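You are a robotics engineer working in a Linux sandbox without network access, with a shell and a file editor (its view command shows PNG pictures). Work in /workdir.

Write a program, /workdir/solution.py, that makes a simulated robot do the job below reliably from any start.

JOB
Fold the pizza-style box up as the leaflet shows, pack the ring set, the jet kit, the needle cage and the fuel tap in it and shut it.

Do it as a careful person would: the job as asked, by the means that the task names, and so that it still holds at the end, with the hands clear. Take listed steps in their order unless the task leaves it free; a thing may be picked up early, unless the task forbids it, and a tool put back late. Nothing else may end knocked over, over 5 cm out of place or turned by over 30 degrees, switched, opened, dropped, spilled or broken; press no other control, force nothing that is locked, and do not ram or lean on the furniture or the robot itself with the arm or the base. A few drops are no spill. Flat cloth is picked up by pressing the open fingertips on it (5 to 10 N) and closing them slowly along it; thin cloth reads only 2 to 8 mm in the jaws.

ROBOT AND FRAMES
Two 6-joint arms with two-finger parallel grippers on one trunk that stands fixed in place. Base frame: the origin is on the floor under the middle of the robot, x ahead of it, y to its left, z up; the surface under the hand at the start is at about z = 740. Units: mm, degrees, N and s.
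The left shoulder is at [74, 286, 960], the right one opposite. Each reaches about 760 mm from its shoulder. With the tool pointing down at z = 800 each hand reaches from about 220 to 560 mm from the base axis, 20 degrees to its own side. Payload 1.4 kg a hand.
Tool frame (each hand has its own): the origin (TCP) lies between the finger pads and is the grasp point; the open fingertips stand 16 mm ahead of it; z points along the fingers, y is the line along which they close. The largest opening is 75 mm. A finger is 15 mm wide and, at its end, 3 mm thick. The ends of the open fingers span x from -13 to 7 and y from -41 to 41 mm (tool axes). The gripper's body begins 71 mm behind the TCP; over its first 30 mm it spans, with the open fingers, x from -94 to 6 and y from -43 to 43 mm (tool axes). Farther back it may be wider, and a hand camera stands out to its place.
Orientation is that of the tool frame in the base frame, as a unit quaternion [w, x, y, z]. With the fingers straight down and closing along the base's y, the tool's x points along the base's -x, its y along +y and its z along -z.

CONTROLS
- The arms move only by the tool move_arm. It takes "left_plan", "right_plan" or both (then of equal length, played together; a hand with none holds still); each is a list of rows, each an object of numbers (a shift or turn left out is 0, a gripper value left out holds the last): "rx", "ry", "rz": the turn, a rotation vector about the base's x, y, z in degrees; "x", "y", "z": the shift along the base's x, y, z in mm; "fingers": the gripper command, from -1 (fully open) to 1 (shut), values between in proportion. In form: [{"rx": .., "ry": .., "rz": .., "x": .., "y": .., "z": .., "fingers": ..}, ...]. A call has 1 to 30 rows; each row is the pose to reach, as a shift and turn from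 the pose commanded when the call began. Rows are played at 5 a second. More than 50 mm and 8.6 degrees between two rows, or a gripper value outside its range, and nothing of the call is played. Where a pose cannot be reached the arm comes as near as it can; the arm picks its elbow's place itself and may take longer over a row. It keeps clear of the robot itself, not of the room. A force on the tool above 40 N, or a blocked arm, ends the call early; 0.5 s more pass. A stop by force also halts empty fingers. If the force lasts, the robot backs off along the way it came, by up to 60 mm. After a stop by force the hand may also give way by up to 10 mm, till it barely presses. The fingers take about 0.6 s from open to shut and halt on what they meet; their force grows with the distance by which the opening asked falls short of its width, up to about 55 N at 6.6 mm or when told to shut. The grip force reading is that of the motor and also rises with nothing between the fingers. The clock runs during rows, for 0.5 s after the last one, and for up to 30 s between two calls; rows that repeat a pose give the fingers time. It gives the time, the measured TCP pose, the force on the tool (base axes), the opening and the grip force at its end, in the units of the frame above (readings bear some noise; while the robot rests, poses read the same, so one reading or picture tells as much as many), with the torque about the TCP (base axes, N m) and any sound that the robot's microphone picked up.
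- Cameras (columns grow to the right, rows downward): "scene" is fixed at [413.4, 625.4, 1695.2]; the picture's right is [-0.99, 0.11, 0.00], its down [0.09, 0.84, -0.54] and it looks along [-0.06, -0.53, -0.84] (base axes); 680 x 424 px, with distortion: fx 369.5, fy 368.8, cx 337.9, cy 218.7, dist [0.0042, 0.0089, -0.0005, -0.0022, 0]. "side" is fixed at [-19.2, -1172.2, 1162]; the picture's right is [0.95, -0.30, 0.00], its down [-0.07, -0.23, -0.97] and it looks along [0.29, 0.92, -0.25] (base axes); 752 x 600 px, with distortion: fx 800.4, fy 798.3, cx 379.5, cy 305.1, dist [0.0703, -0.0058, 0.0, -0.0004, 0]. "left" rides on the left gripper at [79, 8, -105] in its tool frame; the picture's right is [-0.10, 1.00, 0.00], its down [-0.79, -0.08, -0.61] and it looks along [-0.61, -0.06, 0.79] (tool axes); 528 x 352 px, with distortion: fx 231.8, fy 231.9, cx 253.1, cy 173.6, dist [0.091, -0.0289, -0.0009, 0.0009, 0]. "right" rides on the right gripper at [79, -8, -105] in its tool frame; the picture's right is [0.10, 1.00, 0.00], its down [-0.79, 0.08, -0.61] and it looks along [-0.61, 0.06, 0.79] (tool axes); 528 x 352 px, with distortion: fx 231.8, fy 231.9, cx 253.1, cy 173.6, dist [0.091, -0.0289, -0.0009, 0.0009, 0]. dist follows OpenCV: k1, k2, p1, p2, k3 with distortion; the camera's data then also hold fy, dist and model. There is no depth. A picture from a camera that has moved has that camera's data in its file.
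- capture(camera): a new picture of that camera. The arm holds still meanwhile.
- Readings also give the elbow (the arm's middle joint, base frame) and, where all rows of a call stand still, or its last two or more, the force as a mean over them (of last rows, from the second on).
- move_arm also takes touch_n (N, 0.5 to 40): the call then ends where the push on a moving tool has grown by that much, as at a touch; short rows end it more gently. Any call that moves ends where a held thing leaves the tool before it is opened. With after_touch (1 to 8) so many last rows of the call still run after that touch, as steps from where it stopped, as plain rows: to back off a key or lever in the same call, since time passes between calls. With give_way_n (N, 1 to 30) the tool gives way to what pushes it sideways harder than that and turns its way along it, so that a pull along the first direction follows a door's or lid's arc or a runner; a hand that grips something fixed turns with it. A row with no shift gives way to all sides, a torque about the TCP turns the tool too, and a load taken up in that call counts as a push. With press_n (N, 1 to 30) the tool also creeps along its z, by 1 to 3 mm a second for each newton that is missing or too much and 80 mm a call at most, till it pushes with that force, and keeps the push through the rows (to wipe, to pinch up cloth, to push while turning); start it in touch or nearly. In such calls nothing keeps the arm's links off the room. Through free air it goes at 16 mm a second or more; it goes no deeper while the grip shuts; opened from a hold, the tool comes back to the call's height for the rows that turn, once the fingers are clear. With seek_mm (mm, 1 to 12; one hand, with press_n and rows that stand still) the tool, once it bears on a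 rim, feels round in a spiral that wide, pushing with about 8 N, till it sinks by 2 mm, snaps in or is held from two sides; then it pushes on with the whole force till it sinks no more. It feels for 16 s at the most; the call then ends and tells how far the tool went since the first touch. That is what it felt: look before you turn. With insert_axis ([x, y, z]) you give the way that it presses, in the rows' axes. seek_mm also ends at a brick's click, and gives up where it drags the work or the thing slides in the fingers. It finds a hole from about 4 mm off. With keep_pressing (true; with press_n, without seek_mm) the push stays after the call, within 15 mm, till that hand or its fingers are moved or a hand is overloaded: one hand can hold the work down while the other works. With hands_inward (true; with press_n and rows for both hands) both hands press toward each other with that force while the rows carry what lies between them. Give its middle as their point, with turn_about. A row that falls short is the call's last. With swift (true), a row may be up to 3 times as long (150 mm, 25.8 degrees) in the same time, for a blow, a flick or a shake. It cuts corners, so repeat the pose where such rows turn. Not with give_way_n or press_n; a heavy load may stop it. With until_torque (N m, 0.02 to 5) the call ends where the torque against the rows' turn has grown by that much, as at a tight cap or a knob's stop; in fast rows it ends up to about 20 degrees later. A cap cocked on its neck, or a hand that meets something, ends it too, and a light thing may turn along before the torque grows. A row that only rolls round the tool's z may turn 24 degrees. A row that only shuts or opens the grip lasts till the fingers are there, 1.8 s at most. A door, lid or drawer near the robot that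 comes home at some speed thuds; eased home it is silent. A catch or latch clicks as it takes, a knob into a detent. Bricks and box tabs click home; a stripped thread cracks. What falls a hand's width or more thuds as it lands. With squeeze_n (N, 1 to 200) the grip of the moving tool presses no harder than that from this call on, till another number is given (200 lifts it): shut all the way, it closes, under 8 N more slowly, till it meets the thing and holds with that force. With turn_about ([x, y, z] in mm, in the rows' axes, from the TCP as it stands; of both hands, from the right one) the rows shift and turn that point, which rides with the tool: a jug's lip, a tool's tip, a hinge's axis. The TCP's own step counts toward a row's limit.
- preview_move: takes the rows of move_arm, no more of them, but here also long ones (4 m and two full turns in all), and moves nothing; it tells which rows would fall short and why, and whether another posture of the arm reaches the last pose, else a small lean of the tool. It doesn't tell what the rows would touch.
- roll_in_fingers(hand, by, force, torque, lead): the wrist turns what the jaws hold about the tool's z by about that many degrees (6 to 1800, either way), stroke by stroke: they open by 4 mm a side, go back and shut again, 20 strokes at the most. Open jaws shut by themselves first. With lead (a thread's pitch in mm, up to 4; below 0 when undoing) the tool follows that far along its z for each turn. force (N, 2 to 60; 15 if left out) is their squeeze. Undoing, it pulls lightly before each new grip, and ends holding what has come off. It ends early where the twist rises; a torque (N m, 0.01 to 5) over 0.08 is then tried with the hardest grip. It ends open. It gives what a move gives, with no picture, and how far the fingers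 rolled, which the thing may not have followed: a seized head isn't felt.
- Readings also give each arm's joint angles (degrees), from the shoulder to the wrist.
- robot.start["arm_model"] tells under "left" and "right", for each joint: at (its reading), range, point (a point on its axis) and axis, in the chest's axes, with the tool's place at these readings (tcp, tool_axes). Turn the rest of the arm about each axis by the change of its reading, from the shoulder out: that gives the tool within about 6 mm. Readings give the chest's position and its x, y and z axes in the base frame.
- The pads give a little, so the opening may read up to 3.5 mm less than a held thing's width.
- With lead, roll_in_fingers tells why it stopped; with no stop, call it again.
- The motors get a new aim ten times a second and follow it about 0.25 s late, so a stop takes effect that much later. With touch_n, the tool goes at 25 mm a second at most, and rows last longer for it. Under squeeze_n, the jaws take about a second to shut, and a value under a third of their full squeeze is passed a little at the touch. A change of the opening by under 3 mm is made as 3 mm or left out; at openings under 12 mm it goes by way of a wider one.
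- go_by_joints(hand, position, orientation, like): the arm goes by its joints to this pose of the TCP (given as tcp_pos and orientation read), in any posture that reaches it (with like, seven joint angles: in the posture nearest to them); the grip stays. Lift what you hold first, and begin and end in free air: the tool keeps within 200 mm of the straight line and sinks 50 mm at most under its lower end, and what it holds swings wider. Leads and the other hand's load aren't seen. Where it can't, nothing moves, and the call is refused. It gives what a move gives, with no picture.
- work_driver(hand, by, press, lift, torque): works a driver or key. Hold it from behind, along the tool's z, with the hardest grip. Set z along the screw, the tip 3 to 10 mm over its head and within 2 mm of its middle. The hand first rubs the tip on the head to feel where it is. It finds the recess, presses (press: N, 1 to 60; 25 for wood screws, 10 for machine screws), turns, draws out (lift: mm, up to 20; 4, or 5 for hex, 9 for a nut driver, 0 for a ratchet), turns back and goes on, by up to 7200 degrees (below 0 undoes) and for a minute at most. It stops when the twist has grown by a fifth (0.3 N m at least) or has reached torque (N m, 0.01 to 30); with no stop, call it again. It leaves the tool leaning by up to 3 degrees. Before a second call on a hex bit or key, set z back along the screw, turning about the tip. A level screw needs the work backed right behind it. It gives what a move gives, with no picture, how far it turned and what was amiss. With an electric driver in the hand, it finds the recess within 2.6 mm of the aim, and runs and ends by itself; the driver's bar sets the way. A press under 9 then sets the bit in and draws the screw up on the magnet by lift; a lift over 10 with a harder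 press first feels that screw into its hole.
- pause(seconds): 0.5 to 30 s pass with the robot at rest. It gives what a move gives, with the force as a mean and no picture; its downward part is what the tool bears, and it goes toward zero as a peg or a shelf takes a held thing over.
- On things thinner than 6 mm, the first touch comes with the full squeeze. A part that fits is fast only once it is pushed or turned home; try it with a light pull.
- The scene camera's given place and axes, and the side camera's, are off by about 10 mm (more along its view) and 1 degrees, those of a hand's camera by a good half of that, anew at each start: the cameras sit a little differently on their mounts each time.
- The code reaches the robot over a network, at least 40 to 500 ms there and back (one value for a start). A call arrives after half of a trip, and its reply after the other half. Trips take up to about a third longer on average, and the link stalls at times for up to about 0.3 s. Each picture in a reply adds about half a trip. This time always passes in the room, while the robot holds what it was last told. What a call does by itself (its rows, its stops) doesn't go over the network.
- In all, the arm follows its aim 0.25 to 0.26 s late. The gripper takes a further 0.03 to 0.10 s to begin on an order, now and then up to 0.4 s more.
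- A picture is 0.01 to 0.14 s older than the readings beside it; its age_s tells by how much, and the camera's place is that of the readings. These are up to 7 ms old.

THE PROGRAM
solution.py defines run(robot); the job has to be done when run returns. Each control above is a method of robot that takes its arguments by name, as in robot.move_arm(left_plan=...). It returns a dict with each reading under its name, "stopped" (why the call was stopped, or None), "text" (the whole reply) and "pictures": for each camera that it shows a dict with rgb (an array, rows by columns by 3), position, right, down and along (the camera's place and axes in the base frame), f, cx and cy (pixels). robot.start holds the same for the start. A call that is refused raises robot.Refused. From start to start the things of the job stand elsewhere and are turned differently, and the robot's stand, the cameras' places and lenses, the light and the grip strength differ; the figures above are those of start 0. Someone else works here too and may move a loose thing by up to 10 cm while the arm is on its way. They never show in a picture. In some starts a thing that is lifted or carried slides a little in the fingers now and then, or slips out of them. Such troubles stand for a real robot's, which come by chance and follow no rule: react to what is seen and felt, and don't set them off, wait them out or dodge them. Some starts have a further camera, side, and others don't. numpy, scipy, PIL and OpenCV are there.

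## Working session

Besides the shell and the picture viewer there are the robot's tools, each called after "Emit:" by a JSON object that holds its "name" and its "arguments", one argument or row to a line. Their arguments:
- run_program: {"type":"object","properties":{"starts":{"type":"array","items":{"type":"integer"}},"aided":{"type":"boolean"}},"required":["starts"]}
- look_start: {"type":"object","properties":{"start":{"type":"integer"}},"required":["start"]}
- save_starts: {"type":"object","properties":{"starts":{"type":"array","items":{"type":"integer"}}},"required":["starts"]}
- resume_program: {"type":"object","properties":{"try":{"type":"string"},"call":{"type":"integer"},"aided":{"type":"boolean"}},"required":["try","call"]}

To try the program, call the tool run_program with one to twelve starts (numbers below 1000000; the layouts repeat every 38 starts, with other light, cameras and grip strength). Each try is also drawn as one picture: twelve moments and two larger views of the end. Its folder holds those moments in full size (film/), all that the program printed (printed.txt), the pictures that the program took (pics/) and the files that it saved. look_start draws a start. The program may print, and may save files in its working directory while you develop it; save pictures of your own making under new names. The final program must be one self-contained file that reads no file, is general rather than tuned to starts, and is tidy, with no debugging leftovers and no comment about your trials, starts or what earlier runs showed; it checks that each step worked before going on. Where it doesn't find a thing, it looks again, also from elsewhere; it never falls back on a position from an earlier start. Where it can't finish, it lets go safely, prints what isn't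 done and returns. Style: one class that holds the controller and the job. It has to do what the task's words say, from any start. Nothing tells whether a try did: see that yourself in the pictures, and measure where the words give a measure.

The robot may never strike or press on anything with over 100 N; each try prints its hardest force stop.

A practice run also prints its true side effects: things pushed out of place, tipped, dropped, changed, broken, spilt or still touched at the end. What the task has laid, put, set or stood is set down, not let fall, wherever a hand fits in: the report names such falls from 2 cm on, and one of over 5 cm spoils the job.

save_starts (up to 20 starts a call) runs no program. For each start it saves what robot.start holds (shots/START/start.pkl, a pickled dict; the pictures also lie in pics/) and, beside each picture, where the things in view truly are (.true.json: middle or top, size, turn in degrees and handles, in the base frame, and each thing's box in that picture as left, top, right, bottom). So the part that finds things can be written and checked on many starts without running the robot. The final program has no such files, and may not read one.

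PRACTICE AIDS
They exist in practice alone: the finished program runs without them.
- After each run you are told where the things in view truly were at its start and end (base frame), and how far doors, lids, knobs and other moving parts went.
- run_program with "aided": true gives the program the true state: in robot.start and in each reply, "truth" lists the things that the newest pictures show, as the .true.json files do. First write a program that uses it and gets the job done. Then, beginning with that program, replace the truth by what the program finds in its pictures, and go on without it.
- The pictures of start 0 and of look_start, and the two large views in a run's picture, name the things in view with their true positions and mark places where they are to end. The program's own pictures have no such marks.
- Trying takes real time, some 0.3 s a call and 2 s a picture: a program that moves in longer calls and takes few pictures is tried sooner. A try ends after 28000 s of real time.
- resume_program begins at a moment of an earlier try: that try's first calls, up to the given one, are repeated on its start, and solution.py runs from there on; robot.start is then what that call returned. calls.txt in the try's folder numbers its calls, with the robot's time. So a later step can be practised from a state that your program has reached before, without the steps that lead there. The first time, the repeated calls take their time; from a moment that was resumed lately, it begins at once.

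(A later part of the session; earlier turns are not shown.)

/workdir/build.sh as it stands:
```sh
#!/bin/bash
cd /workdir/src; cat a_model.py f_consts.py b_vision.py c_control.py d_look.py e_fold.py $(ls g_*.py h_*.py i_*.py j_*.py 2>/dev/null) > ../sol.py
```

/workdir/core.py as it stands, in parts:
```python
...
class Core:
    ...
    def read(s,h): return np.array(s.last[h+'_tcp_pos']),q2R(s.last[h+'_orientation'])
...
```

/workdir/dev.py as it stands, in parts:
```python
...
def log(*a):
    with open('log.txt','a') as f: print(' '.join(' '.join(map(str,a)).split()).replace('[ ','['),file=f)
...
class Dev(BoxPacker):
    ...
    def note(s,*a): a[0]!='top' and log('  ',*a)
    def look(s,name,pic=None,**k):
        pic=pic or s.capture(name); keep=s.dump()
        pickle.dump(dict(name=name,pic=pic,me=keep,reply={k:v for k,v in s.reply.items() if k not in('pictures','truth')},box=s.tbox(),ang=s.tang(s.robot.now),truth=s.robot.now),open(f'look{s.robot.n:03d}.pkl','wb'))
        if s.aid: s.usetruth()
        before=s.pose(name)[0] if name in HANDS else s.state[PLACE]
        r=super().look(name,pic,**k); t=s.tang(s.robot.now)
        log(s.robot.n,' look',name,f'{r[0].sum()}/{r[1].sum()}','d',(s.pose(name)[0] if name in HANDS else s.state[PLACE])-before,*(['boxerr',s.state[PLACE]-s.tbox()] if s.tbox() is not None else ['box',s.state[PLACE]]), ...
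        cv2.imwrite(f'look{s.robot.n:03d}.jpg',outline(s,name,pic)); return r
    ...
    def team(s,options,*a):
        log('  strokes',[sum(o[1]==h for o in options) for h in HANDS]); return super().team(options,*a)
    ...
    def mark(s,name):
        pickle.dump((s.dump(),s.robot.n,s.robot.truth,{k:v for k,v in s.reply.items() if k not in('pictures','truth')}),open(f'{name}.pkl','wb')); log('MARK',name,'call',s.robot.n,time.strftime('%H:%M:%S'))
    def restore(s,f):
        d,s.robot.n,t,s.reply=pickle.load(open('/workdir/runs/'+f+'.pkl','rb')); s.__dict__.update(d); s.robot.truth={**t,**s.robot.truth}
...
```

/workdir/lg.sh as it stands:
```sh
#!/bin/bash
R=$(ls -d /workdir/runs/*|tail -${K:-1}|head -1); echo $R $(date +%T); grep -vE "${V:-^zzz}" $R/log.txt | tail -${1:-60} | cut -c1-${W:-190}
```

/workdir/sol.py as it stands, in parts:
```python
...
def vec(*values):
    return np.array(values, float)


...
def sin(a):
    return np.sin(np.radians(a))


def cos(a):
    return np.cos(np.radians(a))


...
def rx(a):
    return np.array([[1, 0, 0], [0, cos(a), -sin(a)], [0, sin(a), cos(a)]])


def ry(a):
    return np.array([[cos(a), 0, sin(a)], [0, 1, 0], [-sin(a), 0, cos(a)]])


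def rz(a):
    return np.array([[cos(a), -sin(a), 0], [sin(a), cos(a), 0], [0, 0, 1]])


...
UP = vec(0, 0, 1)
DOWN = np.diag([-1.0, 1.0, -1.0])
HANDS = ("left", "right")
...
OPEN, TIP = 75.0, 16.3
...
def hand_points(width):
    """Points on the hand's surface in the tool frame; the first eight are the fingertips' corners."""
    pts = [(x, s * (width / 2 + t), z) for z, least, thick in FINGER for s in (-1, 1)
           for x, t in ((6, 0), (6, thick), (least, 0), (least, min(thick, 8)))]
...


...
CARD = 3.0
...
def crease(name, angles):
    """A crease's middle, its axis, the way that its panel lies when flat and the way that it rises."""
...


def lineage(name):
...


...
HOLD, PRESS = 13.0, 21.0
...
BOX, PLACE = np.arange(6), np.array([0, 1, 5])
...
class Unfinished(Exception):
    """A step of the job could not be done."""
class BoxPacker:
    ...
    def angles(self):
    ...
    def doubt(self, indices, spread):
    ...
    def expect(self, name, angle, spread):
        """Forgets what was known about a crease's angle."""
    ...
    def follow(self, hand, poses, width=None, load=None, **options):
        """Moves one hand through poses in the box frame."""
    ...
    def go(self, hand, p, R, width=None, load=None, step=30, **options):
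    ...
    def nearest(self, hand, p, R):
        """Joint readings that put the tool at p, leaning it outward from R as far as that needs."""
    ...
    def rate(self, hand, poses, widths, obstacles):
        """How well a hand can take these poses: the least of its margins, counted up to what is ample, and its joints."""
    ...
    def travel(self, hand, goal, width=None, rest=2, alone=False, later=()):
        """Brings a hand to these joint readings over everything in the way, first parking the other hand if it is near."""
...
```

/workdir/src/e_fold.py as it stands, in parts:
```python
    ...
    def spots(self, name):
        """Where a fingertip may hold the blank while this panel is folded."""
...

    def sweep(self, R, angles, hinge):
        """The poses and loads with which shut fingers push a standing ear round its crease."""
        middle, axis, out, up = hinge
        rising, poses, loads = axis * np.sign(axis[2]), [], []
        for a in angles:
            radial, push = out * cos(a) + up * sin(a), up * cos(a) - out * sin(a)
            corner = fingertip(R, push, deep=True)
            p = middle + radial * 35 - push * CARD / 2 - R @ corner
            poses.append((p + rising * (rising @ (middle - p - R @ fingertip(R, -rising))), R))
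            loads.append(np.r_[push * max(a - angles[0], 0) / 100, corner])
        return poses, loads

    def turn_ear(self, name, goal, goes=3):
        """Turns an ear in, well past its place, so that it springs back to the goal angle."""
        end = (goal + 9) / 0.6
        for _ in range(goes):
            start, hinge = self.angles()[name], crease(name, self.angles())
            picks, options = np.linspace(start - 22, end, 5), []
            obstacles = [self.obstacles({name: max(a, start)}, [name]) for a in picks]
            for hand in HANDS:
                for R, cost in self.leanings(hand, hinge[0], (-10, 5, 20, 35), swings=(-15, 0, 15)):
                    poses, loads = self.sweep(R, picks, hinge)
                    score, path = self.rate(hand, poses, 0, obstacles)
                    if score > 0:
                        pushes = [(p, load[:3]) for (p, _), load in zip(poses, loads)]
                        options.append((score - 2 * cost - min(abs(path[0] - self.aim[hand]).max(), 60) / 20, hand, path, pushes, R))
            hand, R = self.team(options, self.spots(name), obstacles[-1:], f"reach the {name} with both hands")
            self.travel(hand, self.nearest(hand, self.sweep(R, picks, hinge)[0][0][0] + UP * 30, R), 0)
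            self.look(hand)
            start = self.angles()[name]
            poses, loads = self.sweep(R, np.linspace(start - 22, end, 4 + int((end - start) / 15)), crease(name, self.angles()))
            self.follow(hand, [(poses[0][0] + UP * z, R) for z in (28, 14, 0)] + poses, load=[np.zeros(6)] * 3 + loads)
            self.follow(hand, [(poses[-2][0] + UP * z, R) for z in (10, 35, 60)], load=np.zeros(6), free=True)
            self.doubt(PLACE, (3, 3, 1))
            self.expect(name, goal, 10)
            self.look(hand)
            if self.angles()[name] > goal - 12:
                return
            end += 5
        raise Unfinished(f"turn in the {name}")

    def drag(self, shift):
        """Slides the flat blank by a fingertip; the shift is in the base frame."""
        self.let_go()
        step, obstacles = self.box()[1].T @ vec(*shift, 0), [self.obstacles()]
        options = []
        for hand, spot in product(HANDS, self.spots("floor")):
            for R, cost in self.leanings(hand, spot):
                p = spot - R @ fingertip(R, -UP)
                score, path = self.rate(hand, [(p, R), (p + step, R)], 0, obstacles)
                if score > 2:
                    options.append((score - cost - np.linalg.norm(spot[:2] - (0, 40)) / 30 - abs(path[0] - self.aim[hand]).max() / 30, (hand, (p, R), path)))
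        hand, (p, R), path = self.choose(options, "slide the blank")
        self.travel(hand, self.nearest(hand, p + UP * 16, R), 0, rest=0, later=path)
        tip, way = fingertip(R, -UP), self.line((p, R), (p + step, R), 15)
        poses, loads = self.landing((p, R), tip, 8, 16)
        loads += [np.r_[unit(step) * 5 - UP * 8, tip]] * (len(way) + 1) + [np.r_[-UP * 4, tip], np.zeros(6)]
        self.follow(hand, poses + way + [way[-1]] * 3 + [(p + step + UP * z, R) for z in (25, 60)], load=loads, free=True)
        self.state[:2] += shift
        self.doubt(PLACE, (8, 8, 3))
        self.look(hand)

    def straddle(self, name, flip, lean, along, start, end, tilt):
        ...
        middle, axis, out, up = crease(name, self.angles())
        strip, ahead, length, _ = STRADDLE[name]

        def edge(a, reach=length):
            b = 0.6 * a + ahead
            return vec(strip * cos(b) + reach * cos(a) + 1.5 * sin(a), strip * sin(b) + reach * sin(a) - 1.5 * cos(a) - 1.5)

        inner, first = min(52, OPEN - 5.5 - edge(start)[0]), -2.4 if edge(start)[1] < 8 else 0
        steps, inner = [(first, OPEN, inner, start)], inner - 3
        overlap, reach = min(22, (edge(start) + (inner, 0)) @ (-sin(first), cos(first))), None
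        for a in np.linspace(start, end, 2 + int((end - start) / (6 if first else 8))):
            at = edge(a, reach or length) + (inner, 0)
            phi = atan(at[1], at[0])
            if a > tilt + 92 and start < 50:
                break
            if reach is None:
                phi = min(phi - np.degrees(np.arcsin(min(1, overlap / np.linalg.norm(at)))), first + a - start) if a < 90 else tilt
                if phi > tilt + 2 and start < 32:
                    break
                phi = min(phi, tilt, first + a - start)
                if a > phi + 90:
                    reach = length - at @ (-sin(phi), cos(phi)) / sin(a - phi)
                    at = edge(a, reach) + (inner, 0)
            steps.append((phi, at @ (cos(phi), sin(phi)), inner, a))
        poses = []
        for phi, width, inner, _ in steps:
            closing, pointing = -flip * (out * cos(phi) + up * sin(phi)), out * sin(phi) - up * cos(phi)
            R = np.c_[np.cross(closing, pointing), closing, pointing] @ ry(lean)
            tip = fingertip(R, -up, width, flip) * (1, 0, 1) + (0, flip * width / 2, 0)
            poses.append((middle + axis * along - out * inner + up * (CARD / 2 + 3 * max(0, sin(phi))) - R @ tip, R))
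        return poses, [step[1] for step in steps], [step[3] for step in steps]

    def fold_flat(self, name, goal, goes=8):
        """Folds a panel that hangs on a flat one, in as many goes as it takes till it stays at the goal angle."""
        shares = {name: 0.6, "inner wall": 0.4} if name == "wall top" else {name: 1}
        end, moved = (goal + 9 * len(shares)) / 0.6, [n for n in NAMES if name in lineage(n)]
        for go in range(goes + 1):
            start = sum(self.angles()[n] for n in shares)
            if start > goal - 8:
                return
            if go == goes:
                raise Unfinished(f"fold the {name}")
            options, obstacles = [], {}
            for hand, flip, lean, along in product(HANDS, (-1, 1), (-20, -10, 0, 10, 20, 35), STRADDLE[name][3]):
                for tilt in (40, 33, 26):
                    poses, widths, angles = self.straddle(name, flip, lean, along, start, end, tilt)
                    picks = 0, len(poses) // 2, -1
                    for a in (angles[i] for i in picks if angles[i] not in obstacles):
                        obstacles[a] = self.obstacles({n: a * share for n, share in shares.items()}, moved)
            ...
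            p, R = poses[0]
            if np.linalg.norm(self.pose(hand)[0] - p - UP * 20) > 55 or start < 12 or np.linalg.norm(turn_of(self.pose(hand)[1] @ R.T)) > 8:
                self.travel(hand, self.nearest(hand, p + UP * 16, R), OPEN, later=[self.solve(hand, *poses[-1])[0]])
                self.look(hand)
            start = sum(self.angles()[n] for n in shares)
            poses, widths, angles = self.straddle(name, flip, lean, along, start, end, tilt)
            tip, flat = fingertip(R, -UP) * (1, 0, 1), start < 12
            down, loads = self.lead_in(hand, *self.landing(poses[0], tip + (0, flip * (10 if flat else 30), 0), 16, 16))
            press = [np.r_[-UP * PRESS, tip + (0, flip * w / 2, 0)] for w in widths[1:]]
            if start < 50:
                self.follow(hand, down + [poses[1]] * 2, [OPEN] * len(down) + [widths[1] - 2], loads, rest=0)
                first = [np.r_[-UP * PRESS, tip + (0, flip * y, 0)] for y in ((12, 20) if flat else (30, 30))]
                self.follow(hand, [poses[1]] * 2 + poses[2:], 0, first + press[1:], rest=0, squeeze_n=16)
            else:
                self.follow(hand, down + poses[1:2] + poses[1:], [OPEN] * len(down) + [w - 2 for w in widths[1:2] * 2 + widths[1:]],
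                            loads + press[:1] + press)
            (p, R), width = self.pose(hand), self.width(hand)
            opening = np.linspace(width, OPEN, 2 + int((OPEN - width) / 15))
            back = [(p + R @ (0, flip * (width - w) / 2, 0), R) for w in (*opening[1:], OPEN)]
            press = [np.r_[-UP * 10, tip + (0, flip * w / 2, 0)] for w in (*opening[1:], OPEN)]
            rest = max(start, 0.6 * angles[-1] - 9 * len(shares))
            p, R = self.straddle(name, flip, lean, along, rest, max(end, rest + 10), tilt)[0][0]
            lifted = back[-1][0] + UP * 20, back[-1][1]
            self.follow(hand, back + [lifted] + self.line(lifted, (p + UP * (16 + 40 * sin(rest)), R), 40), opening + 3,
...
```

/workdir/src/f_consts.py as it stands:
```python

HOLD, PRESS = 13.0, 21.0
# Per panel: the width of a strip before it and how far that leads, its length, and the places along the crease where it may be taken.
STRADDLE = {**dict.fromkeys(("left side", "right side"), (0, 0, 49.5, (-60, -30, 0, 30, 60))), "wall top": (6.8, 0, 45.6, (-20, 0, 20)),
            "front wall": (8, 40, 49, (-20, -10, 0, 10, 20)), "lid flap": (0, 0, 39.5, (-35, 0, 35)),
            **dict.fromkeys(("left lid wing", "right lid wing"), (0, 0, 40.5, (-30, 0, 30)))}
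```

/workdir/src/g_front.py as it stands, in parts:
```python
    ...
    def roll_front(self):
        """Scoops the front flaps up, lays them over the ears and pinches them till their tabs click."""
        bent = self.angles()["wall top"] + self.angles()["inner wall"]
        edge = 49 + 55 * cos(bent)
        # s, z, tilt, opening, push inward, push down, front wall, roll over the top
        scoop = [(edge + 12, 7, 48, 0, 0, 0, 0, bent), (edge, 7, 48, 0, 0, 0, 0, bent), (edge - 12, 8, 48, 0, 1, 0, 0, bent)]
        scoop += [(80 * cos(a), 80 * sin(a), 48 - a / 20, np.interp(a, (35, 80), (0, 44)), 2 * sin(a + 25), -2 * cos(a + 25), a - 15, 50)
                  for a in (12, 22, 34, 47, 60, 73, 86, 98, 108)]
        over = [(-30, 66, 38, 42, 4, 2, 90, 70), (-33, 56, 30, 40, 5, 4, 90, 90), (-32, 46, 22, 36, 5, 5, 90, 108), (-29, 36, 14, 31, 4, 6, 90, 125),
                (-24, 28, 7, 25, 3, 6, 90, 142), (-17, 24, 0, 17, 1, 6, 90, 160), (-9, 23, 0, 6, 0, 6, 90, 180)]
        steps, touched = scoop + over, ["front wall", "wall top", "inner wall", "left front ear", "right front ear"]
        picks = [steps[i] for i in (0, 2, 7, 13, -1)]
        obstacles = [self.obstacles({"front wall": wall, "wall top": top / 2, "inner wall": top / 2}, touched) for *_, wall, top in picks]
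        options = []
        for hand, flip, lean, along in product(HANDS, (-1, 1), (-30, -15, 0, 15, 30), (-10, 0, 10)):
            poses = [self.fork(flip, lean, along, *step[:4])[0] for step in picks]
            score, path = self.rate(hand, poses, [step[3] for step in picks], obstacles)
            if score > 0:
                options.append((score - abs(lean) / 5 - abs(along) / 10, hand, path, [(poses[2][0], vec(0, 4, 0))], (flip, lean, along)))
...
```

View /workdir/v/m.png

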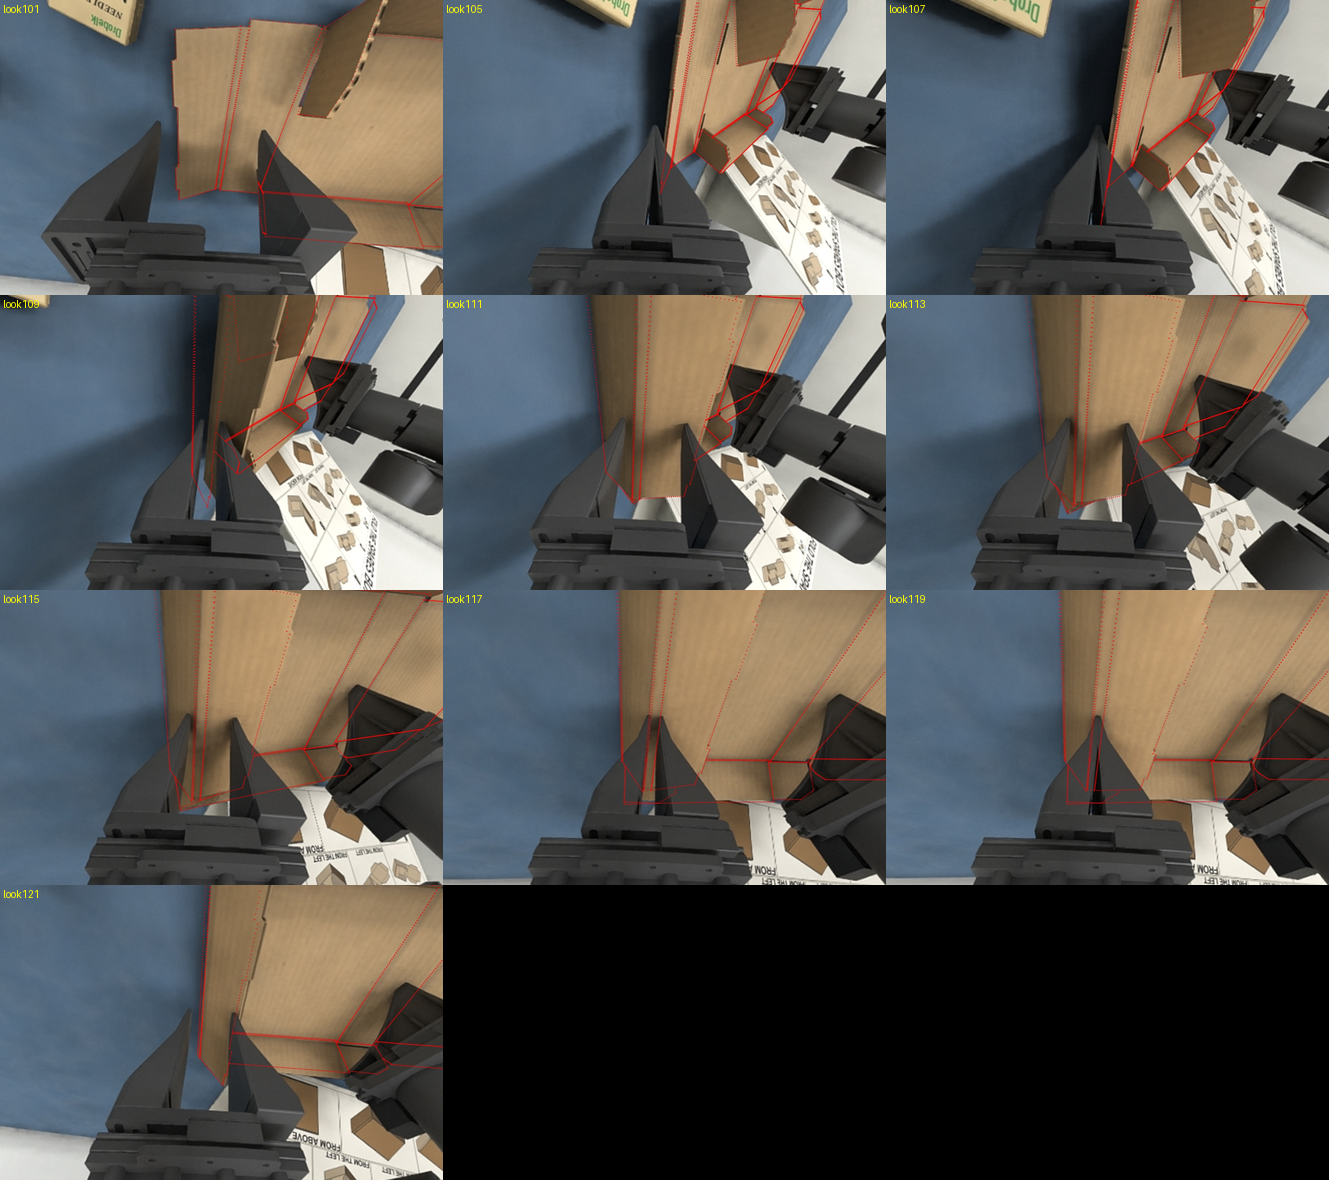

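```bash
cd /workdir
python3 - <<'E'
s=open('src/e_fold.py').read()
a=s.index("    def sweep(self"); b=s.index("    def drag(self")
s=s[:a]+'''    def sweep(self, R, angles, hinge):
        """The poses, openings and loads with which one finger pushes a standing ear round and then pinches it against its wall."""
        middle, axis, out, up = hinge
        rising, flip, steps = axis * np.sign(axis[2]), int(np.sign(R[:, 1] @ up)), []
        for a in angles:
            radial, push = out * cos(a) + up * sin(a), up * cos(a) - out * sin(a)
            corners = hand_points(0)[:24].reshape(3, 2, 4, 3)[:, (flip + 1) // 2].reshape(-1, 3)
            weight = np.exp(corners @ R.T @ push)
            corner = weight @ corners / weight.sum()
            at = middle + radial * 36 - push * CARD / 2 - R @ corner
            at += rising * (rising @ (middle - at - R @ (0, 0, TIP)))
            snug = ((at + R @ (0, 0, TIP) - middle) @ up + CARD / 2) / abs(R[:, 1] @ up)
            width = np.interp(a, (105, 140), (50, snug))
            steps.append(((at - R[:, 1] * flip * width / 2, R), width, np.r_[push * np.interp(a, (0, 110, 145), (0, 1, 0)) + up * (a > 140) / 2, corner]))
        return zip(*steps)

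    def turn_ear(self, name, goal=89, goes=3):
        """Turns an ear in, well past its place, so that it springs back to the goal angle."""
        end = (goal + 9) / 0.6
        for _ in range(goes):
            start, hinge = self.angles()[name], crease(name, self.angles())
            picks, options = np.linspace(start - 25, end, 5), []
            obstacles = [self.obstacles({name: max(a, start)}, lineage(name)) for a in picks]
            for hand, flip, lean, swing, roll in product(HANDS, (-1, 1), (-30, -15, 0, 15, 30), (-20, -10, 0, 10, 20), (-15, 0, 15)):
                R = rz(90 * flip + roll) @ DOWN @ ry(lean) @ rx(swing)
                poses, widths, loads = self.sweep(R, picks, hinge)
                score, path = self.rate(hand, poses, widths, obstacles)
                if score > 0:
                    pushes = [(p, load[:3]) for (p, _), load in zip(poses, loads)]
                    cost = abs(lean) / 15 + abs(swing) / 4 + abs(roll) / 8 + min(abs(path[0] - self.aim[hand]).max(), 60) / 20
                    options.append((score - cost, hand, path, pushes, R))
            hand, R = self.team(options, self.spots(name), obstacles[-1:], f"reach the {name} with both hands")
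            self.note(hand, R.round(2).T)
            poses, widths, _ = self.sweep(R, picks, hinge)
            self.travel(hand, self.nearest(hand, poses[0][0] + UP * 30, R), widths[0])
            self.look(hand)
            start = self.angles()[name]
            poses, widths, loads = self.sweep(R, np.linspace(start - 25, end, 4 + int((end - start) / 12)), crease(name, self.angles()))
            self.follow(hand, [(poses[0][0] + UP * z, R) for z in (28, 14, 0)] + list(poses), widths[:1] * 3 + widths, (np.zeros(6),) * 3 + loads, rest=2)
            self.follow(hand, [(poses[-1][0] + UP * z, R) for z in (0, 0, 15, 35, 60)], 40, np.zeros(6), free=True)
            self.doubt(PLACE, (3, 3, 1))
            self.expect(name, goal, 10)
            self.look(hand)
            if self.angles()[name] > goal - 8:
                return
            end = min(end + 4, 172)
        raise Unfinished(f"turn in the {name}")

'''+s[b:]
s=s.replace('''        for a in np.linspace(start, end, 2 + int((end - start) / (6 if first else 8))):
            at = edge(a, reach or length) + (inner, 0)''','''        for a in np.linspace(start, end, 2 + int((end - start) / (6 if first else 8))):
            if reach is not None:
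                reach = min(reach + 3, length - 9)
            lift = np.interp(a, (140, 155), (0, 5)) * (reach is not None)
            at = edge(a, reach or length) + (inner + lift, -lift)''')
s=s.replace("steps, inner = [(first, OPEN, inner, start)], inner - 3","steps, inner = [(first, OPEN, inner, 0, start)], inner - 3")
s=s.replace("steps.append((phi, at @ (cos(phi), sin(phi)), inner, a))","steps.append((phi, at @ (cos(phi), sin(phi)), inner + lift, lift, a))")
s=s.replace("for phi, width, inner, _ in steps:","for phi, width, inner, lift, _ in steps:")
s=s.replace("up * (CARD / 2 + 3 * max(0, sin(phi))) - R @ tip","up * (CARD / 2 + lift + 3 * max(0, sin(phi))) - R @ tip")
s=s.replace("[step[3] for step in steps]","[step[-1] for step in steps]")
s=s.replace("if start > goal - 8:\n                return\n            if go == goes","if start > goal - 4:\n                return\n            if go == goes")
s=s.replace("press = [np.r_[-UP * PRESS, tip + (0, flip * w / 2, 0)] for w in widths[1:]]","press = [np.r_[-UP * PRESS, tip + (0, flip * w * np.interp(a, (135, 150), (0.5, -0.5)), 0)] for w, a in zip(widths[1:], angles[1:])]")
s=s.replace("loads + press[:1] + press)","loads + press[:1] + press, rest=2)")
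open('src/e_fold.py','w').write(s)
E
./build.sh
cat > solution.py <<'E'
import sys; sys.path.insert(0,'/workdir')
from dev import *
def run(robot):
    s=Dev(robot); s.restore('028_start7/ls')
    for n in ('left side','right side'):
        try: s.fold_flat(n,91,2)
        except Unfinished as e: log('UNF',e)
    s.mark('iron')
    s.turn_ear('left front ear'); s.turn_ear('right front ear'); s.mark('ears')
E
python3 sim.py 7 2>&1 | tail -60 | cut -c1-170
```

```text
start 08:40:28
choose reach the left side 26 16.6 left 1 -20 30 40
7 fold_flat left 28 [-34. 31. 27.] [34. 50. 82. 44. 62. -42.] room 4 gap 286 clr -4
10 fold_flat left 10 [-71. 31. 76.] [43. 31. 103. 30. 75. -35.] room 25 gap 285 clr -4
choose reach the right side 29 17.0 right -1 0 30 40
13 travel left 12 [-50. 423. 190.] [-24. -6. 121. 52. 81. -23.] room 34 gap 283 clr 22
18 travel right 19 [71. -29. 35.] [27. 63. 55. 59. 87. 107.] room 8 gap 301 clr 6
24 fold_flat right 24 [35. -30. 26.] [30. 43. 98. 21. 93. 110.] room 8 gap 292 clr 0
27 fold_flat right 9 [71. -29. 75.] [27. 60. 51. 66. 87. 107.] room 8 gap 292 clr -4
MARK iron
strokes [25, 105]
choose reach the left front ear with both hands 63 34.5 right [-44. 170. 19.] 86 123
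31 travel right 18 [-189. -365. 190.] [-23. -7. 122. 48. 81. -22.] room 8 gap 301 clr 22
34 travel left 9 [-44. 171. 35.] [24. 35. 108. 37. 87. 12.] room 35 gap 444 clr 33
37 team left 10 [-44. 171. 19.] [24. 37. 109. 34. 87. 12.] room 37 gap 456 clr 21
right [[-0. -1. 0.] [-1. 0. 0.] [0. 0. -1.]]
41 travel right 15 [-134. -113. 73.] [39. 20. 122. 35. 87. -61.] room 41 gap 147 clr 17
46 turn_ear right 20 [-81. -75. 42.] [40. 35. 105. 36. 87. -59.] room 36 gap 86 clr -7
48 turn_ear right 5 [-81. -75. 102.] [40. 28. 101. 48. 87. -59.] room 33 gap 86 clr 12
strokes [0, 42]
choose reach the right front ear with both hands 42 32.7 right 111 182
right [[-0. 1. 0.3] [1. -0. 0.2] [0.2 0.2 -0.9]]
55 travel right 27 [135. -97. 76.] [14. 61. 54. 50. 73. 97.] room 7 gap 94 clr 20
60 turn_ear right 20 [78. -62. 42.] [19. 50. 83. 31. 74. 102.] room 10 gap 111 clr -7
62 turn_ear right 5 [78. -62. 102.] [19. 44. 79. 41. 74. 102.] room 16 gap 111 clr 5
MARK ears
 8.372411251068115
```

Emit:
{"name": "resume_program", "arguments": {
  "try": "028_start7",
  "call": 51,
  "aided": true
}}

```text
start 7: the program ran to its end; ended at 273 s after 36 calls; force stops 2, the hardest at 40 N; side effects: po box lid is still touched; picture: runs/031_start7/film.png
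truly, at the start (base frame, mm): pizza-style box middle [380.0, 66.0, 741.0], turned 10.0 degrees; ring set middle [274.0, -379.0, 749.0], turned 7.0 degrees; pizza-style box inside top [379.0, 67.0, 743.0], turned 10.0 degrees; jet kit middle [302.0, -273.0, 750.0], turned 102.0 degrees; needle cage middle [389.0, -245.0, 750.0], turned -100.0 degrees; fuel tap middle [463.0, -367.0, 750.0], turned -101.0 degrees; pizza-style box left side middle [270.0, 47.0, 741.0], turned to 0.0 degrees (shut 90.0, open 0.0); pizza-style box left front ear middle [289.0, -69.0, 741.0], turned to -0.0 degrees (shut 90.0, open 0.0); pizza-style box front wall middle [399.0, -49.0, 741.0], turned to -0.0 degrees (shut 90.0, open 0.0); pizza-style box wall top middle [403.0, -77.0, 741.0], turned to -0.0 degrees (shut 90.0, open 0.0); pizza-style box inner wall middle [408.0, -104.0, 741.0], turned to 0.0 degrees (shut 90.0, open 0.0); pizza-style box left back ear middle [251.0, 161.0, 741.0], turned to 0.0 degrees (shut 90.0, open 0.0); pizza-style box back wall middle [360.0, 180.0, 741.0], turned to -0.0 degrees (shut 90.0, open 0.0); pizza-style box right side middle [489.0, 84.0, 741.0], turned to 0.0 degrees (shut 90.0, open 0.0); pizza-style box right front ear middle [508.0, -32.0, 741.0], turned to -0.0 degrees (shut 90.0, open 0.0); pizza-style box right back ear middle [470.0, 198.0, 741.0], turned to 0.0 degrees (shut 90.0, open 0.0)
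truly, at the end (base frame, mm): pizza-style box middle [404.0, -11.0, 742.0], turned 12.0 degrees; ring set middle [274.0, -379.0, 749.0], turned 7.0 degrees; pizza-style box inside top [404.0, -10.0, 743.0], turned 12.0 degrees; jet kit middle [302.0, -273.0, 750.0], turned 102.0 degrees; needle cage middle [389.0, -245.0, 750.0], turned -100.0 degrees; fuel tap middle [463.0, -367.0, 750.0], turned -101.0 degrees; pizza-style box back wall middle [380.0, 102.0, 741.0], turned to -0.1 degrees (shut 90.0, open 0.0); pizza-style box left back ear middle [291.0, 83.0, 765.0], turned to 0.0 degrees (shut 90.0, open 0.0); pizza-style box lid middle [357.0, 211.0, 741.0], turned to 0.1 degrees (shut 90.0, open 0.0); pizza-style box right front ear middle [486.0, -83.0, 773.0], turned to 91.9 degrees (shut 90.0, open 0.0); pizza-style box left lid wing middle [258.0, 194.0, 742.0], turned to 0.3 degrees (shut 90.0, open 0.0); pizza-style box right side middle [495.0, 8.0, 765.0], turned to 73.6 degrees (shut 90.0, open 0.0); pizza-style box front wall middle [428.0, -125.0, 742.0], turned to 0.2 degrees (shut 90.0, open 0.0); pizza-style box right back ear middle [473.0, 121.0, 765.0], turned to -3.3 degrees (shut 90.0, open 0.0); pizza-style box right lid wing middle [456.0, 235.0, 742.0], turned to 0.2 degrees (shut 90.0, open 0.0); pizza-style box wall top middle [433.0, -152.0, 742.0], turned to 0.4 degrees (shut 90.0, open 0.0)
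truly, parts that move: pizza-style box left side turns from 90 (shut) to 0 (open) degrees: 0 at the start, 0 to 133.7 on the way, 78.4 at the end; pizza-style box left front ear turns from 90 (shut) to 0 (open) degrees: -0 at the start, -1 to 166.5 on the way, 86.1 at the end; pizza-style box front wall turns from 90 (shut) to 0 (open) degrees: -0 at the start, -0.3 to 0.8 on the way, 0.2 at the end; pizza-style box wall top turns from 90 (shut) to 0 (open) degrees: -0 at the start, -0.2 to 0.8 on the way, 0.4 at the end; pizza-style box inner wall turns from 90 (shut) to 0 (open) degrees: 0 at the start, -0.1 to 1.4 on the way, 0.8 at the end; pizza-style box left back ear turns from 90 (shut) to 0 (open) degrees: 0 at the start, -1.1 to 0.2 on the way, 0 at the end; pizza-style box back wall turns from 90 (shut) to 0 (open) degrees: -0 at the start, -0.1 to 0.2 on the way, -0.1 at the end; pizza-style box right side turns from 90 (shut) to 0 (open) degrees: 0 at the start, 0 to 120.3 on the way, 73.6 at the end
```

```bash
cd /workdir; V="strokes|look" ./lg.sh 50
```

```text
/workdir/runs/031_start7 08:44:55
start 08:40:58
choose reach the left side 26 16.6 left 1 -20 30 40
52 158s fold_flat l:[-44 37 26] e[0.7 0.9 -0.5] a[0 0 0] F[4 -4 1] w26/1 | 422 -7 10 LS=134 ['stopped in row 26 (left hand): the force on the tool passed its limit at 40 N (the readings are 
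53 161s fold_flat l:[-70 30 70] e[2.1 0.4 -6 ] a[1 -1 0] F[6 -6 -2] w75/0 | 423 -7 10 LS=78
choose reach the left side 26 16.6 left 1 -20 30 40
55 169s fold_flat l:[-48 36 27] e[0.7 0.9 -0.5] a[0 0 0] F[-10 6 3] w17/1 | 438 -6 10 LS=121 ['stopped in row 28 (left hand): the force on the tool passed its limit at 40 N (the readings are
56 173s fold_flat l:[-71 32 68] e[1.4 2.3 -8.4] a[0 0 0] F[5 -5 -1] w75/0 | 454 -4 11 LS=79
UNF fold the left side
choose reach the right side 9 14.3 left -1 -10 -60 40
58 178s travel l:[75 62 31] e[3.4 4.6 -5 ] a[0 0 0] F[3 -2 1] w75/0 | 454 -4 11
60 185s fold_flat l:[64 53 30] e[-0.7 -1.3 0.7] a[0 0 0] F[1 0 1] w14/0 | 451 -4 11 RS=118 ['stopped in row 27 (left hand): the arm was blocked; the commanded pose is now the measured one']
61 189s fold_flat l:[68 61 70] e[-3.8 3.9 -6 ] a[0 1 -1] F[-13 10 1] w75/0 | 428 -9 12 RS=78
choose reach the right side 27 18.1 left -1 -10 -30 40
63 198s fold_flat l:[59 22 24] e[-0.9 -1.2 0.7] a[0 0 0] F[3 -4 0] w17/0 | 426 -9 11 RS=120 ['stopped in row 30 (left hand): the arm was blocked; the commanded pose is now the measured one']
64 201s fold_flat l:[69 31 69] e[-3.4 3.8 -7.5] a[1 0 0] F[-12 10 0] w75/0 | 402 -13 11 RS=80
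UNF fold the right side
MARK iron call 65 08:42:11
choose reach the left front ear with both hands 65 34.5 right [-44. 170. 19.] 83 125
66 210s travel l:[-53 176 34] e[-8.4 6.8 -1.4] a[1 2 0] F[0 0 3] w0/39 | 402 -13 11
67 213s team l:[-47 172 18] e[-3 2 -1.4] a[0 0 0] F[1 0 18] w0/39 | 402 -13 11
right [[-0. -1. 0.] [-1. 0. 0.] [0. 0. -1.]]
68 217s travel r:[-142 -116 66] e[0.3 -1.7 -0.6] a[0 0 0] F[1 -1 3] w50/0 | 402 -13 11
70 223s turn_ear r:[-96 -74 46] e[-7.8 -4.8 2.4] a[-1 2 0] F[-4 -4 2] w11/0 | 402 -13 11 LS=97 LFE=6
71 225s turn_ear r:[-87 -65 107] e[1.3 4.9 3.3] a[0 0 1] F[0 -1 -3] w40/0 | 404 -12 12 LS=80
choose reach the left front ear with both hands 63 38.5 right 80 115
right [[-0. -1. 0.] [-1. 0. 0.] [0. 0. -1.]]
73 232s travel r:[-138 -118 65] e[0.9 -1.9 -2.6] a[0 0 0] F[-1 1 2] w50/0 | 404 -12 12
75 238s turn_ear r:[-87 -79 48] e[1.7 -13.3 4.8] a[-3 0 -1] F[-5 -7 3] w8/0 | 404 -12 12 LS=87 LFE=166
76 240s turn_ear r:[-87 -66 104] e[0.9 -0.4 0.4] a[0 0 0] F[0 -1 -3] w39/0 | 404 -12 12 LS=78 LFE=87
choose reach the right front ear with both hands 44 33.7 right 65 184
right [[-0. 1. 0. ] [1. 0. 0.2] [0.2 0. -1. ]]
78 251s travel r:[143 -100 69] e[0 -2.3 -1.6] a[0 -1 -1] F[0 0 3] w50/0 | 404 -12 12
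80 256s turn_ear r:[91 -68 49] e[7.2 -8.5 3.7] a[-1 -2 -1] F[-8 -4 2] w13/0 | 404 -11 12 RS=100 RFE=8
81 258s turn_ear r:[83 -61 107] e[-0.4 -1.6 1.6] a[1 -1 0] F[0 -1 -4] w40/0 | 404 -11 12 RS=81
choose reach the right front ear with both hands 46 36.0 right 66 157
right [[-0. 1. 0. ] [1. 0. 0.2] [0.2 0. -1. ]]
83 265s travel r:[135 -103 70] e[-1.9 -3.3 -2.6] a[0 0 0] F[-13 -2 0] w50/0 | 404 -11 12
85 271s turn_ear r:[83 -69 43] e[-1.4 -10.4 -2 ] a[-2 0 -1] F[-9 -4 2] w12/1 | 404 -11 12 RS=88 RFE=171
86 273s turn_ear r:[87 -58 107] e[2.3 0.6 2.5] a[1 -1 0] F[-1 -2 -3] w39/0 | 404 -11 12 RS=74 RFE=93
MARK ears call 87 08:44:19
```

```bash
cd /workdir; python3 - <<'E'
s=open('src/g_front.py').read()
a=s.index("        over = ["); b=s.index("        steps, touched")
s=s[:a]+'''        over = [(-30, 66, 38, 42, 1.5, 2, 90, 70), (-33, 56, 30, 40, 1, 4, 90, 90), (-32, 46, 22, 36, 1, 6, 90, 108), (-29, 36, 14, 31, 1, 7, 90, 125),
                (-24, 28, 7, 25, 0, 7, 90, 142), (-17, 24, 0, 17, 0, 7, 90, 160), (-9, 23, 0, 6, 0, 7, 90, 180)]
'''+s[b:]
s=s.replace("2 * sin(a + 25), -2 * cos(a + 25)","1.5 * sin(a + 25), -1.5 * cos(a + 25)")
open('src/g_front.py','w').write(s)
E
./build.sh
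cat > solution.py <<'E'
import sys; sys.path.insert(0,'/workdir')
from dev import *
def run(robot):
    s=Dev(robot)
    if robot.start['t']>200:
        s.restore('031_start7/ears')
        s.fold_flat('wall top',22,6); s.mark('top')
        s.roll_front(); s.mark('front'); return
    s.restore('028_start7/ls')
    R=rz(0)@DOWN@ry(0)
    opts=[]
    def pose(a,r=40):
        return (vec(-86.5-r*cos(a)+4,-40,1.5+r*sin(a))-R@(0,0,TIP),R)
    R=rz(90)@DOWN
    ob=[s.obstacles({},['left side'])]
    sc,path=s.rate('right',[pose(100),pose(40)],0,ob)
    s.team([(5,'right',path,[(pose(90)[0],vec(1,0,0))],0)],s.spots('x'),ob,'x')
    s.travel('right',s.nearest('right',pose(105)[0]+UP*40,R),0); s.look('right')
    s.go('right',*pose(105),step=12)
    for a in (65,55,45,30):
        s.follow('right',[pose(b) for b in np.linspace(105,a,6)],load=np.r_[-2,0,0,0,0,16],rest=3)
        s.follow('right',[pose(b) for b in np.linspace(a,105,6)],load=np.zeros(6),rest=3)
E
```

```text
(no output)
```

Emit:
{"name": "resume_program", "arguments": {
  "try": "028_start7",
  "call": 51,
  "aided": true
}}

```text
start 7: the program ran to its end; ended at 187 s after 13 calls; force stops 0; side effects: po box back is still touched; picture: runs/032_start7/film.png
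truly, at the start (base frame, mm): pizza-style box middle [380.0, 66.0, 741.0], turned 10.0 degrees; ring set middle [274.0, -379.0, 749.0], turned 7.0 degrees; pizza-style box inside top [379.0, 67.0, 743.0], turned 10.0 degrees; jet kit middle [302.0, -273.0, 750.0], turned 102.0 degrees; needle cage middle [389.0, -245.0, 750.0], turned -100.0 degrees; fuel tap middle [463.0, -367.0, 750.0], turned -101.0 degrees; pizza-style box left side middle [270.0, 47.0, 741.0], turned to 0.0 degrees (shut 90.0, open 0.0); pizza-style box left front ear middle [289.0, -69.0, 741.0], turned to -0.0 degrees (shut 90.0, open 0.0); pizza-style box front wall middle [399.0, -49.0, 741.0], turned to -0.0 degrees (shut 90.0, open 0.0); pizza-style box wall top middle [403.0, -77.0, 741.0], turned to -0.0 degrees (shut 90.0, open 0.0); pizza-style box inner wall middle [408.0, -104.0, 741.0], turned to 0.0 degrees (shut 90.0, open 0.0); pizza-style box left back ear middle [251.0, 161.0, 741.0], turned to 0.0 degrees (shut 90.0, open 0.0); pizza-style box back wall middle [360.0, 180.0, 741.0], turned to -0.0 degrees (shut 90.0, open 0.0); pizza-style box right side middle [489.0, 84.0, 741.0], turned to 0.0 degrees (shut 90.0, open 0.0); pizza-style box right front ear middle [508.0, -32.0, 741.0], turned to -0.0 degrees (shut 90.0, open 0.0); pizza-style box right back ear middle [470.0, 198.0, 741.0], turned to 0.0 degrees (shut 90.0, open 0.0)
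truly, at the end (base frame, mm): pizza-style box middle [423.0, -7.0, 741.0], turned 10.0 degrees; ring set middle [274.0, -379.0, 749.0], turned 7.0 degrees; pizza-style box inside top [423.0, -5.0, 743.0], turned 10.0 degrees; jet kit middle [302.0, -273.0, 750.0], turned 102.0 degrees; needle cage middle [389.0, -245.0, 750.0], turned -100.0 degrees; fuel tap middle [463.0, -367.0, 750.0], turned -101.0 degrees; pizza-style box back wall middle [403.0, 108.0, 741.0], turned to 0.0 degrees (shut 90.0, open 0.0); pizza-style box right back ear middle [496.0, 123.0, 765.0], turned to -2.8 degrees (shut 90.0, open 0.0); pizza-style box left side middle [323.0, -24.0, 761.0], turned to 51.8 degrees (shut 90.0, open 0.0); pizza-style box left front ear middle [342.0, -140.0, 761.0], turned to -0.8 degrees (shut 90.0, open 0.0); pizza-style box front wall middle [443.0, -121.0, 742.0], turned to 0.5 degrees (shut 90.0, open 0.0); pizza-style box lid middle [384.0, 217.0, 742.0], turned to 0.1 degrees (shut 90.0, open 0.0); pizza-style box right side middle [515.0, 9.0, 765.0], turned to 74.5 degrees (shut 90.0, open 0.0); pizza-style box right lid wing middle [484.0, 238.0, 742.0], turned to 0.1 degrees (shut 90.0, open 0.0); pizza-style box wall top middle [447.0, -149.0, 742.0], turned to 0.0 degrees (shut 90.0, open 0.0); pizza-style box left back ear middle [303.0, 90.0, 760.0], turned to -0.8 degrees (shut 90.0, open 0.0)
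truly, parts that move: pizza-style box left side turns from 90 (shut) to 0 (open) degrees: 0 at the start, 0 to 77.4 on the way, 51.8 at the end; pizza-style box left front ear turns from 90 (shut) to 0 (open) degrees: -0 at the start, -0.8 to -0 on the way, -0.8 at the end; pizza-style box front wall turns from 90 (shut) to 0 (open) degrees: -0 at the start, -0 to 0.8 on the way, 0.5 at the end; pizza-style box wall top turns from 90 (shut) to 0 (open) degrees: -0 at the start, -0 to -0 on the way, 0 at the end; pizza-style box inner wall turns from 90 (shut) to 0 (open) degrees: 0 at the start, 0 to 0 on the way, 0 at the end; pizza-style box left back ear turns from 90 (shut) to 0 (open) degrees: 0 at the start, -0.8 to 0 on the way, -0.8 at the end; pizza-style box back wall turns from 90 (shut) to 0 (open) degrees: -0 at the start, -0 to 0.2 on the way, 0 at the end; pizza-style box right side turns from 90 (shut) to 0 (open) degrees: 0 at the start, 0 to 74.5 on the way, 74.5 at the end
```

Emit:
{"name": "resume_program", "arguments": {
  "try": "031_start7",
  "call": 87,
  "aided": true
}}

```text
start 7: the program ran to its end; ended at 342 s after 37 calls; force stops 2, the hardest at 40 N; side effects: po box inner is still touched; po box back is still touched; picture: runs/033_start7/film.png
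truly, at the start (base frame, mm): pizza-style box middle [380.0, 66.0, 741.0], turned 10.0 degrees; ring set middle [274.0, -379.0, 749.0], turned 7.0 degrees; pizza-style box inside top [379.0, 67.0, 743.0], turned 10.0 degrees; jet kit middle [302.0, -273.0, 750.0], turned 102.0 degrees; needle cage middle [389.0, -245.0, 750.0], turned -100.0 degrees; fuel tap middle [463.0, -367.0, 750.0], turned -101.0 degrees; pizza-style box left side middle [270.0, 47.0, 741.0], turned to 0.0 degrees (shut 90.0, open 0.0); pizza-style box left front ear middle [289.0, -69.0, 741.0], turned to -0.0 degrees (shut 90.0, open 0.0); pizza-style box front wall middle [399.0, -49.0, 741.0], turned to -0.0 degrees (shut 90.0, open 0.0); pizza-style box wall top middle [403.0, -77.0, 741.0], turned to -0.0 degrees (shut 90.0, open 0.0); pizza-style box inner wall middle [408.0, -104.0, 741.0], turned to 0.0 degrees (shut 90.0, open 0.0); pizza-style box left back ear middle [251.0, 161.0, 741.0], turned to 0.0 degrees (shut 90.0, open 0.0); pizza-style box back wall middle [360.0, 180.0, 741.0], turned to -0.0 degrees (shut 90.0, open 0.0); pizza-style box right side middle [489.0, 84.0, 741.0], turned to 0.0 degrees (shut 90.0, open 0.0); pizza-style box right front ear middle [508.0, -32.0, 741.0], turned to -0.0 degrees (shut 90.0, open 0.0); pizza-style box right back ear middle [470.0, 198.0, 741.0], turned to 0.0 degrees (shut 90.0, open 0.0)
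truly, at the end (base frame, mm): pizza-style box middle [405.0, -13.0, 742.0], turned 11.0 degrees; ring set middle [274.0, -379.0, 749.0], turned 7.0 degrees; pizza-style box inside top [404.0, -11.0, 743.0], turned 11.0 degrees; jet kit middle [302.0, -273.0, 750.0], turned 102.0 degrees; needle cage middle [389.0, -246.0, 750.0], turned -99.0 degrees; fuel tap middle [463.0, -367.0, 750.0], turned -101.0 degrees; pizza-style box back wall middle [383.0, 101.0, 741.0], turned to 0.2 degrees (shut 90.0, open 0.0); pizza-style box inner wall middle [421.0, -97.0, 817.0], turned to 8.5 degrees (shut 90.0, open 0.0); pizza-style box wall top middle [423.0, -111.0, 793.0], turned to 36.2 degrees (shut 90.0, open 0.0); pizza-style box front wall middle [423.0, -108.0, 766.0], turned to 78.1 degrees (shut 90.0, open 0.0); pizza-style box left back ear middle [292.0, 84.0, 765.0], turned to 0.1 degrees (shut 90.0, open 0.0); pizza-style box right back ear middle [475.0, 119.0, 765.0], turned to -3.3 degrees (shut 90.0, open 0.0); pizza-style box left front ear middle [358.0, -113.0, 773.0], turned to 86.1 degrees (shut 90.0, open 0.0); pizza-style box right front ear middle [484.0, -86.0, 773.0], turned to 91.9 degrees (shut 90.0, open 0.0); pizza-style box lid middle [362.0, 210.0, 742.0], turned to 0.1 degrees (shut 90.0, open 0.0); pizza-style box right side middle [495.0, 5.0, 766.0], turned to 76.0 degrees (shut 90.0, open 0.0)
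truly, parts that move: pizza-style box left side turns from 90 (shut) to 0 (open) degrees: 0 at the start, 0 to 133.7 on the way, 76.4 at the end; pizza-style box left front ear turns from 90 (shut) to 0 (open) degrees: -0 at the start, -1 to 166.5 on the way, 86.1 at the end; pizza-style box front wall turns from 90 (shut) to 0 (open) degrees: -0 at the start, -0.3 to 98.6 on the way, 78.1 at the end; pizza-style box wall top turns from 90 (shut) to 0 (open) degrees: -0 at the start, -0.2 to 61.2 on the way, 36.2 at the end; pizza-style box inner wall turns from 90 (shut) to 0 (open) degrees: 0 at the start, -0.2 to 22.6 on the way, 8.5 at the end; pizza-style box left back ear turns from 90 (shut) to 0 (open) degrees: 0 at the start, -1.1 to 0.2 on the way, 0.1 at the end; pizza-style box back wall turns from 90 (shut) to 0 (open) degrees: -0 at the start, -0.1 to 2.5 on the way, 0.2 at the end; pizza-style box right side turns from 90 (shut) to 0 (open) degrees: 0 at the start, 0 to 120.3 on the way, 76 at the end
```

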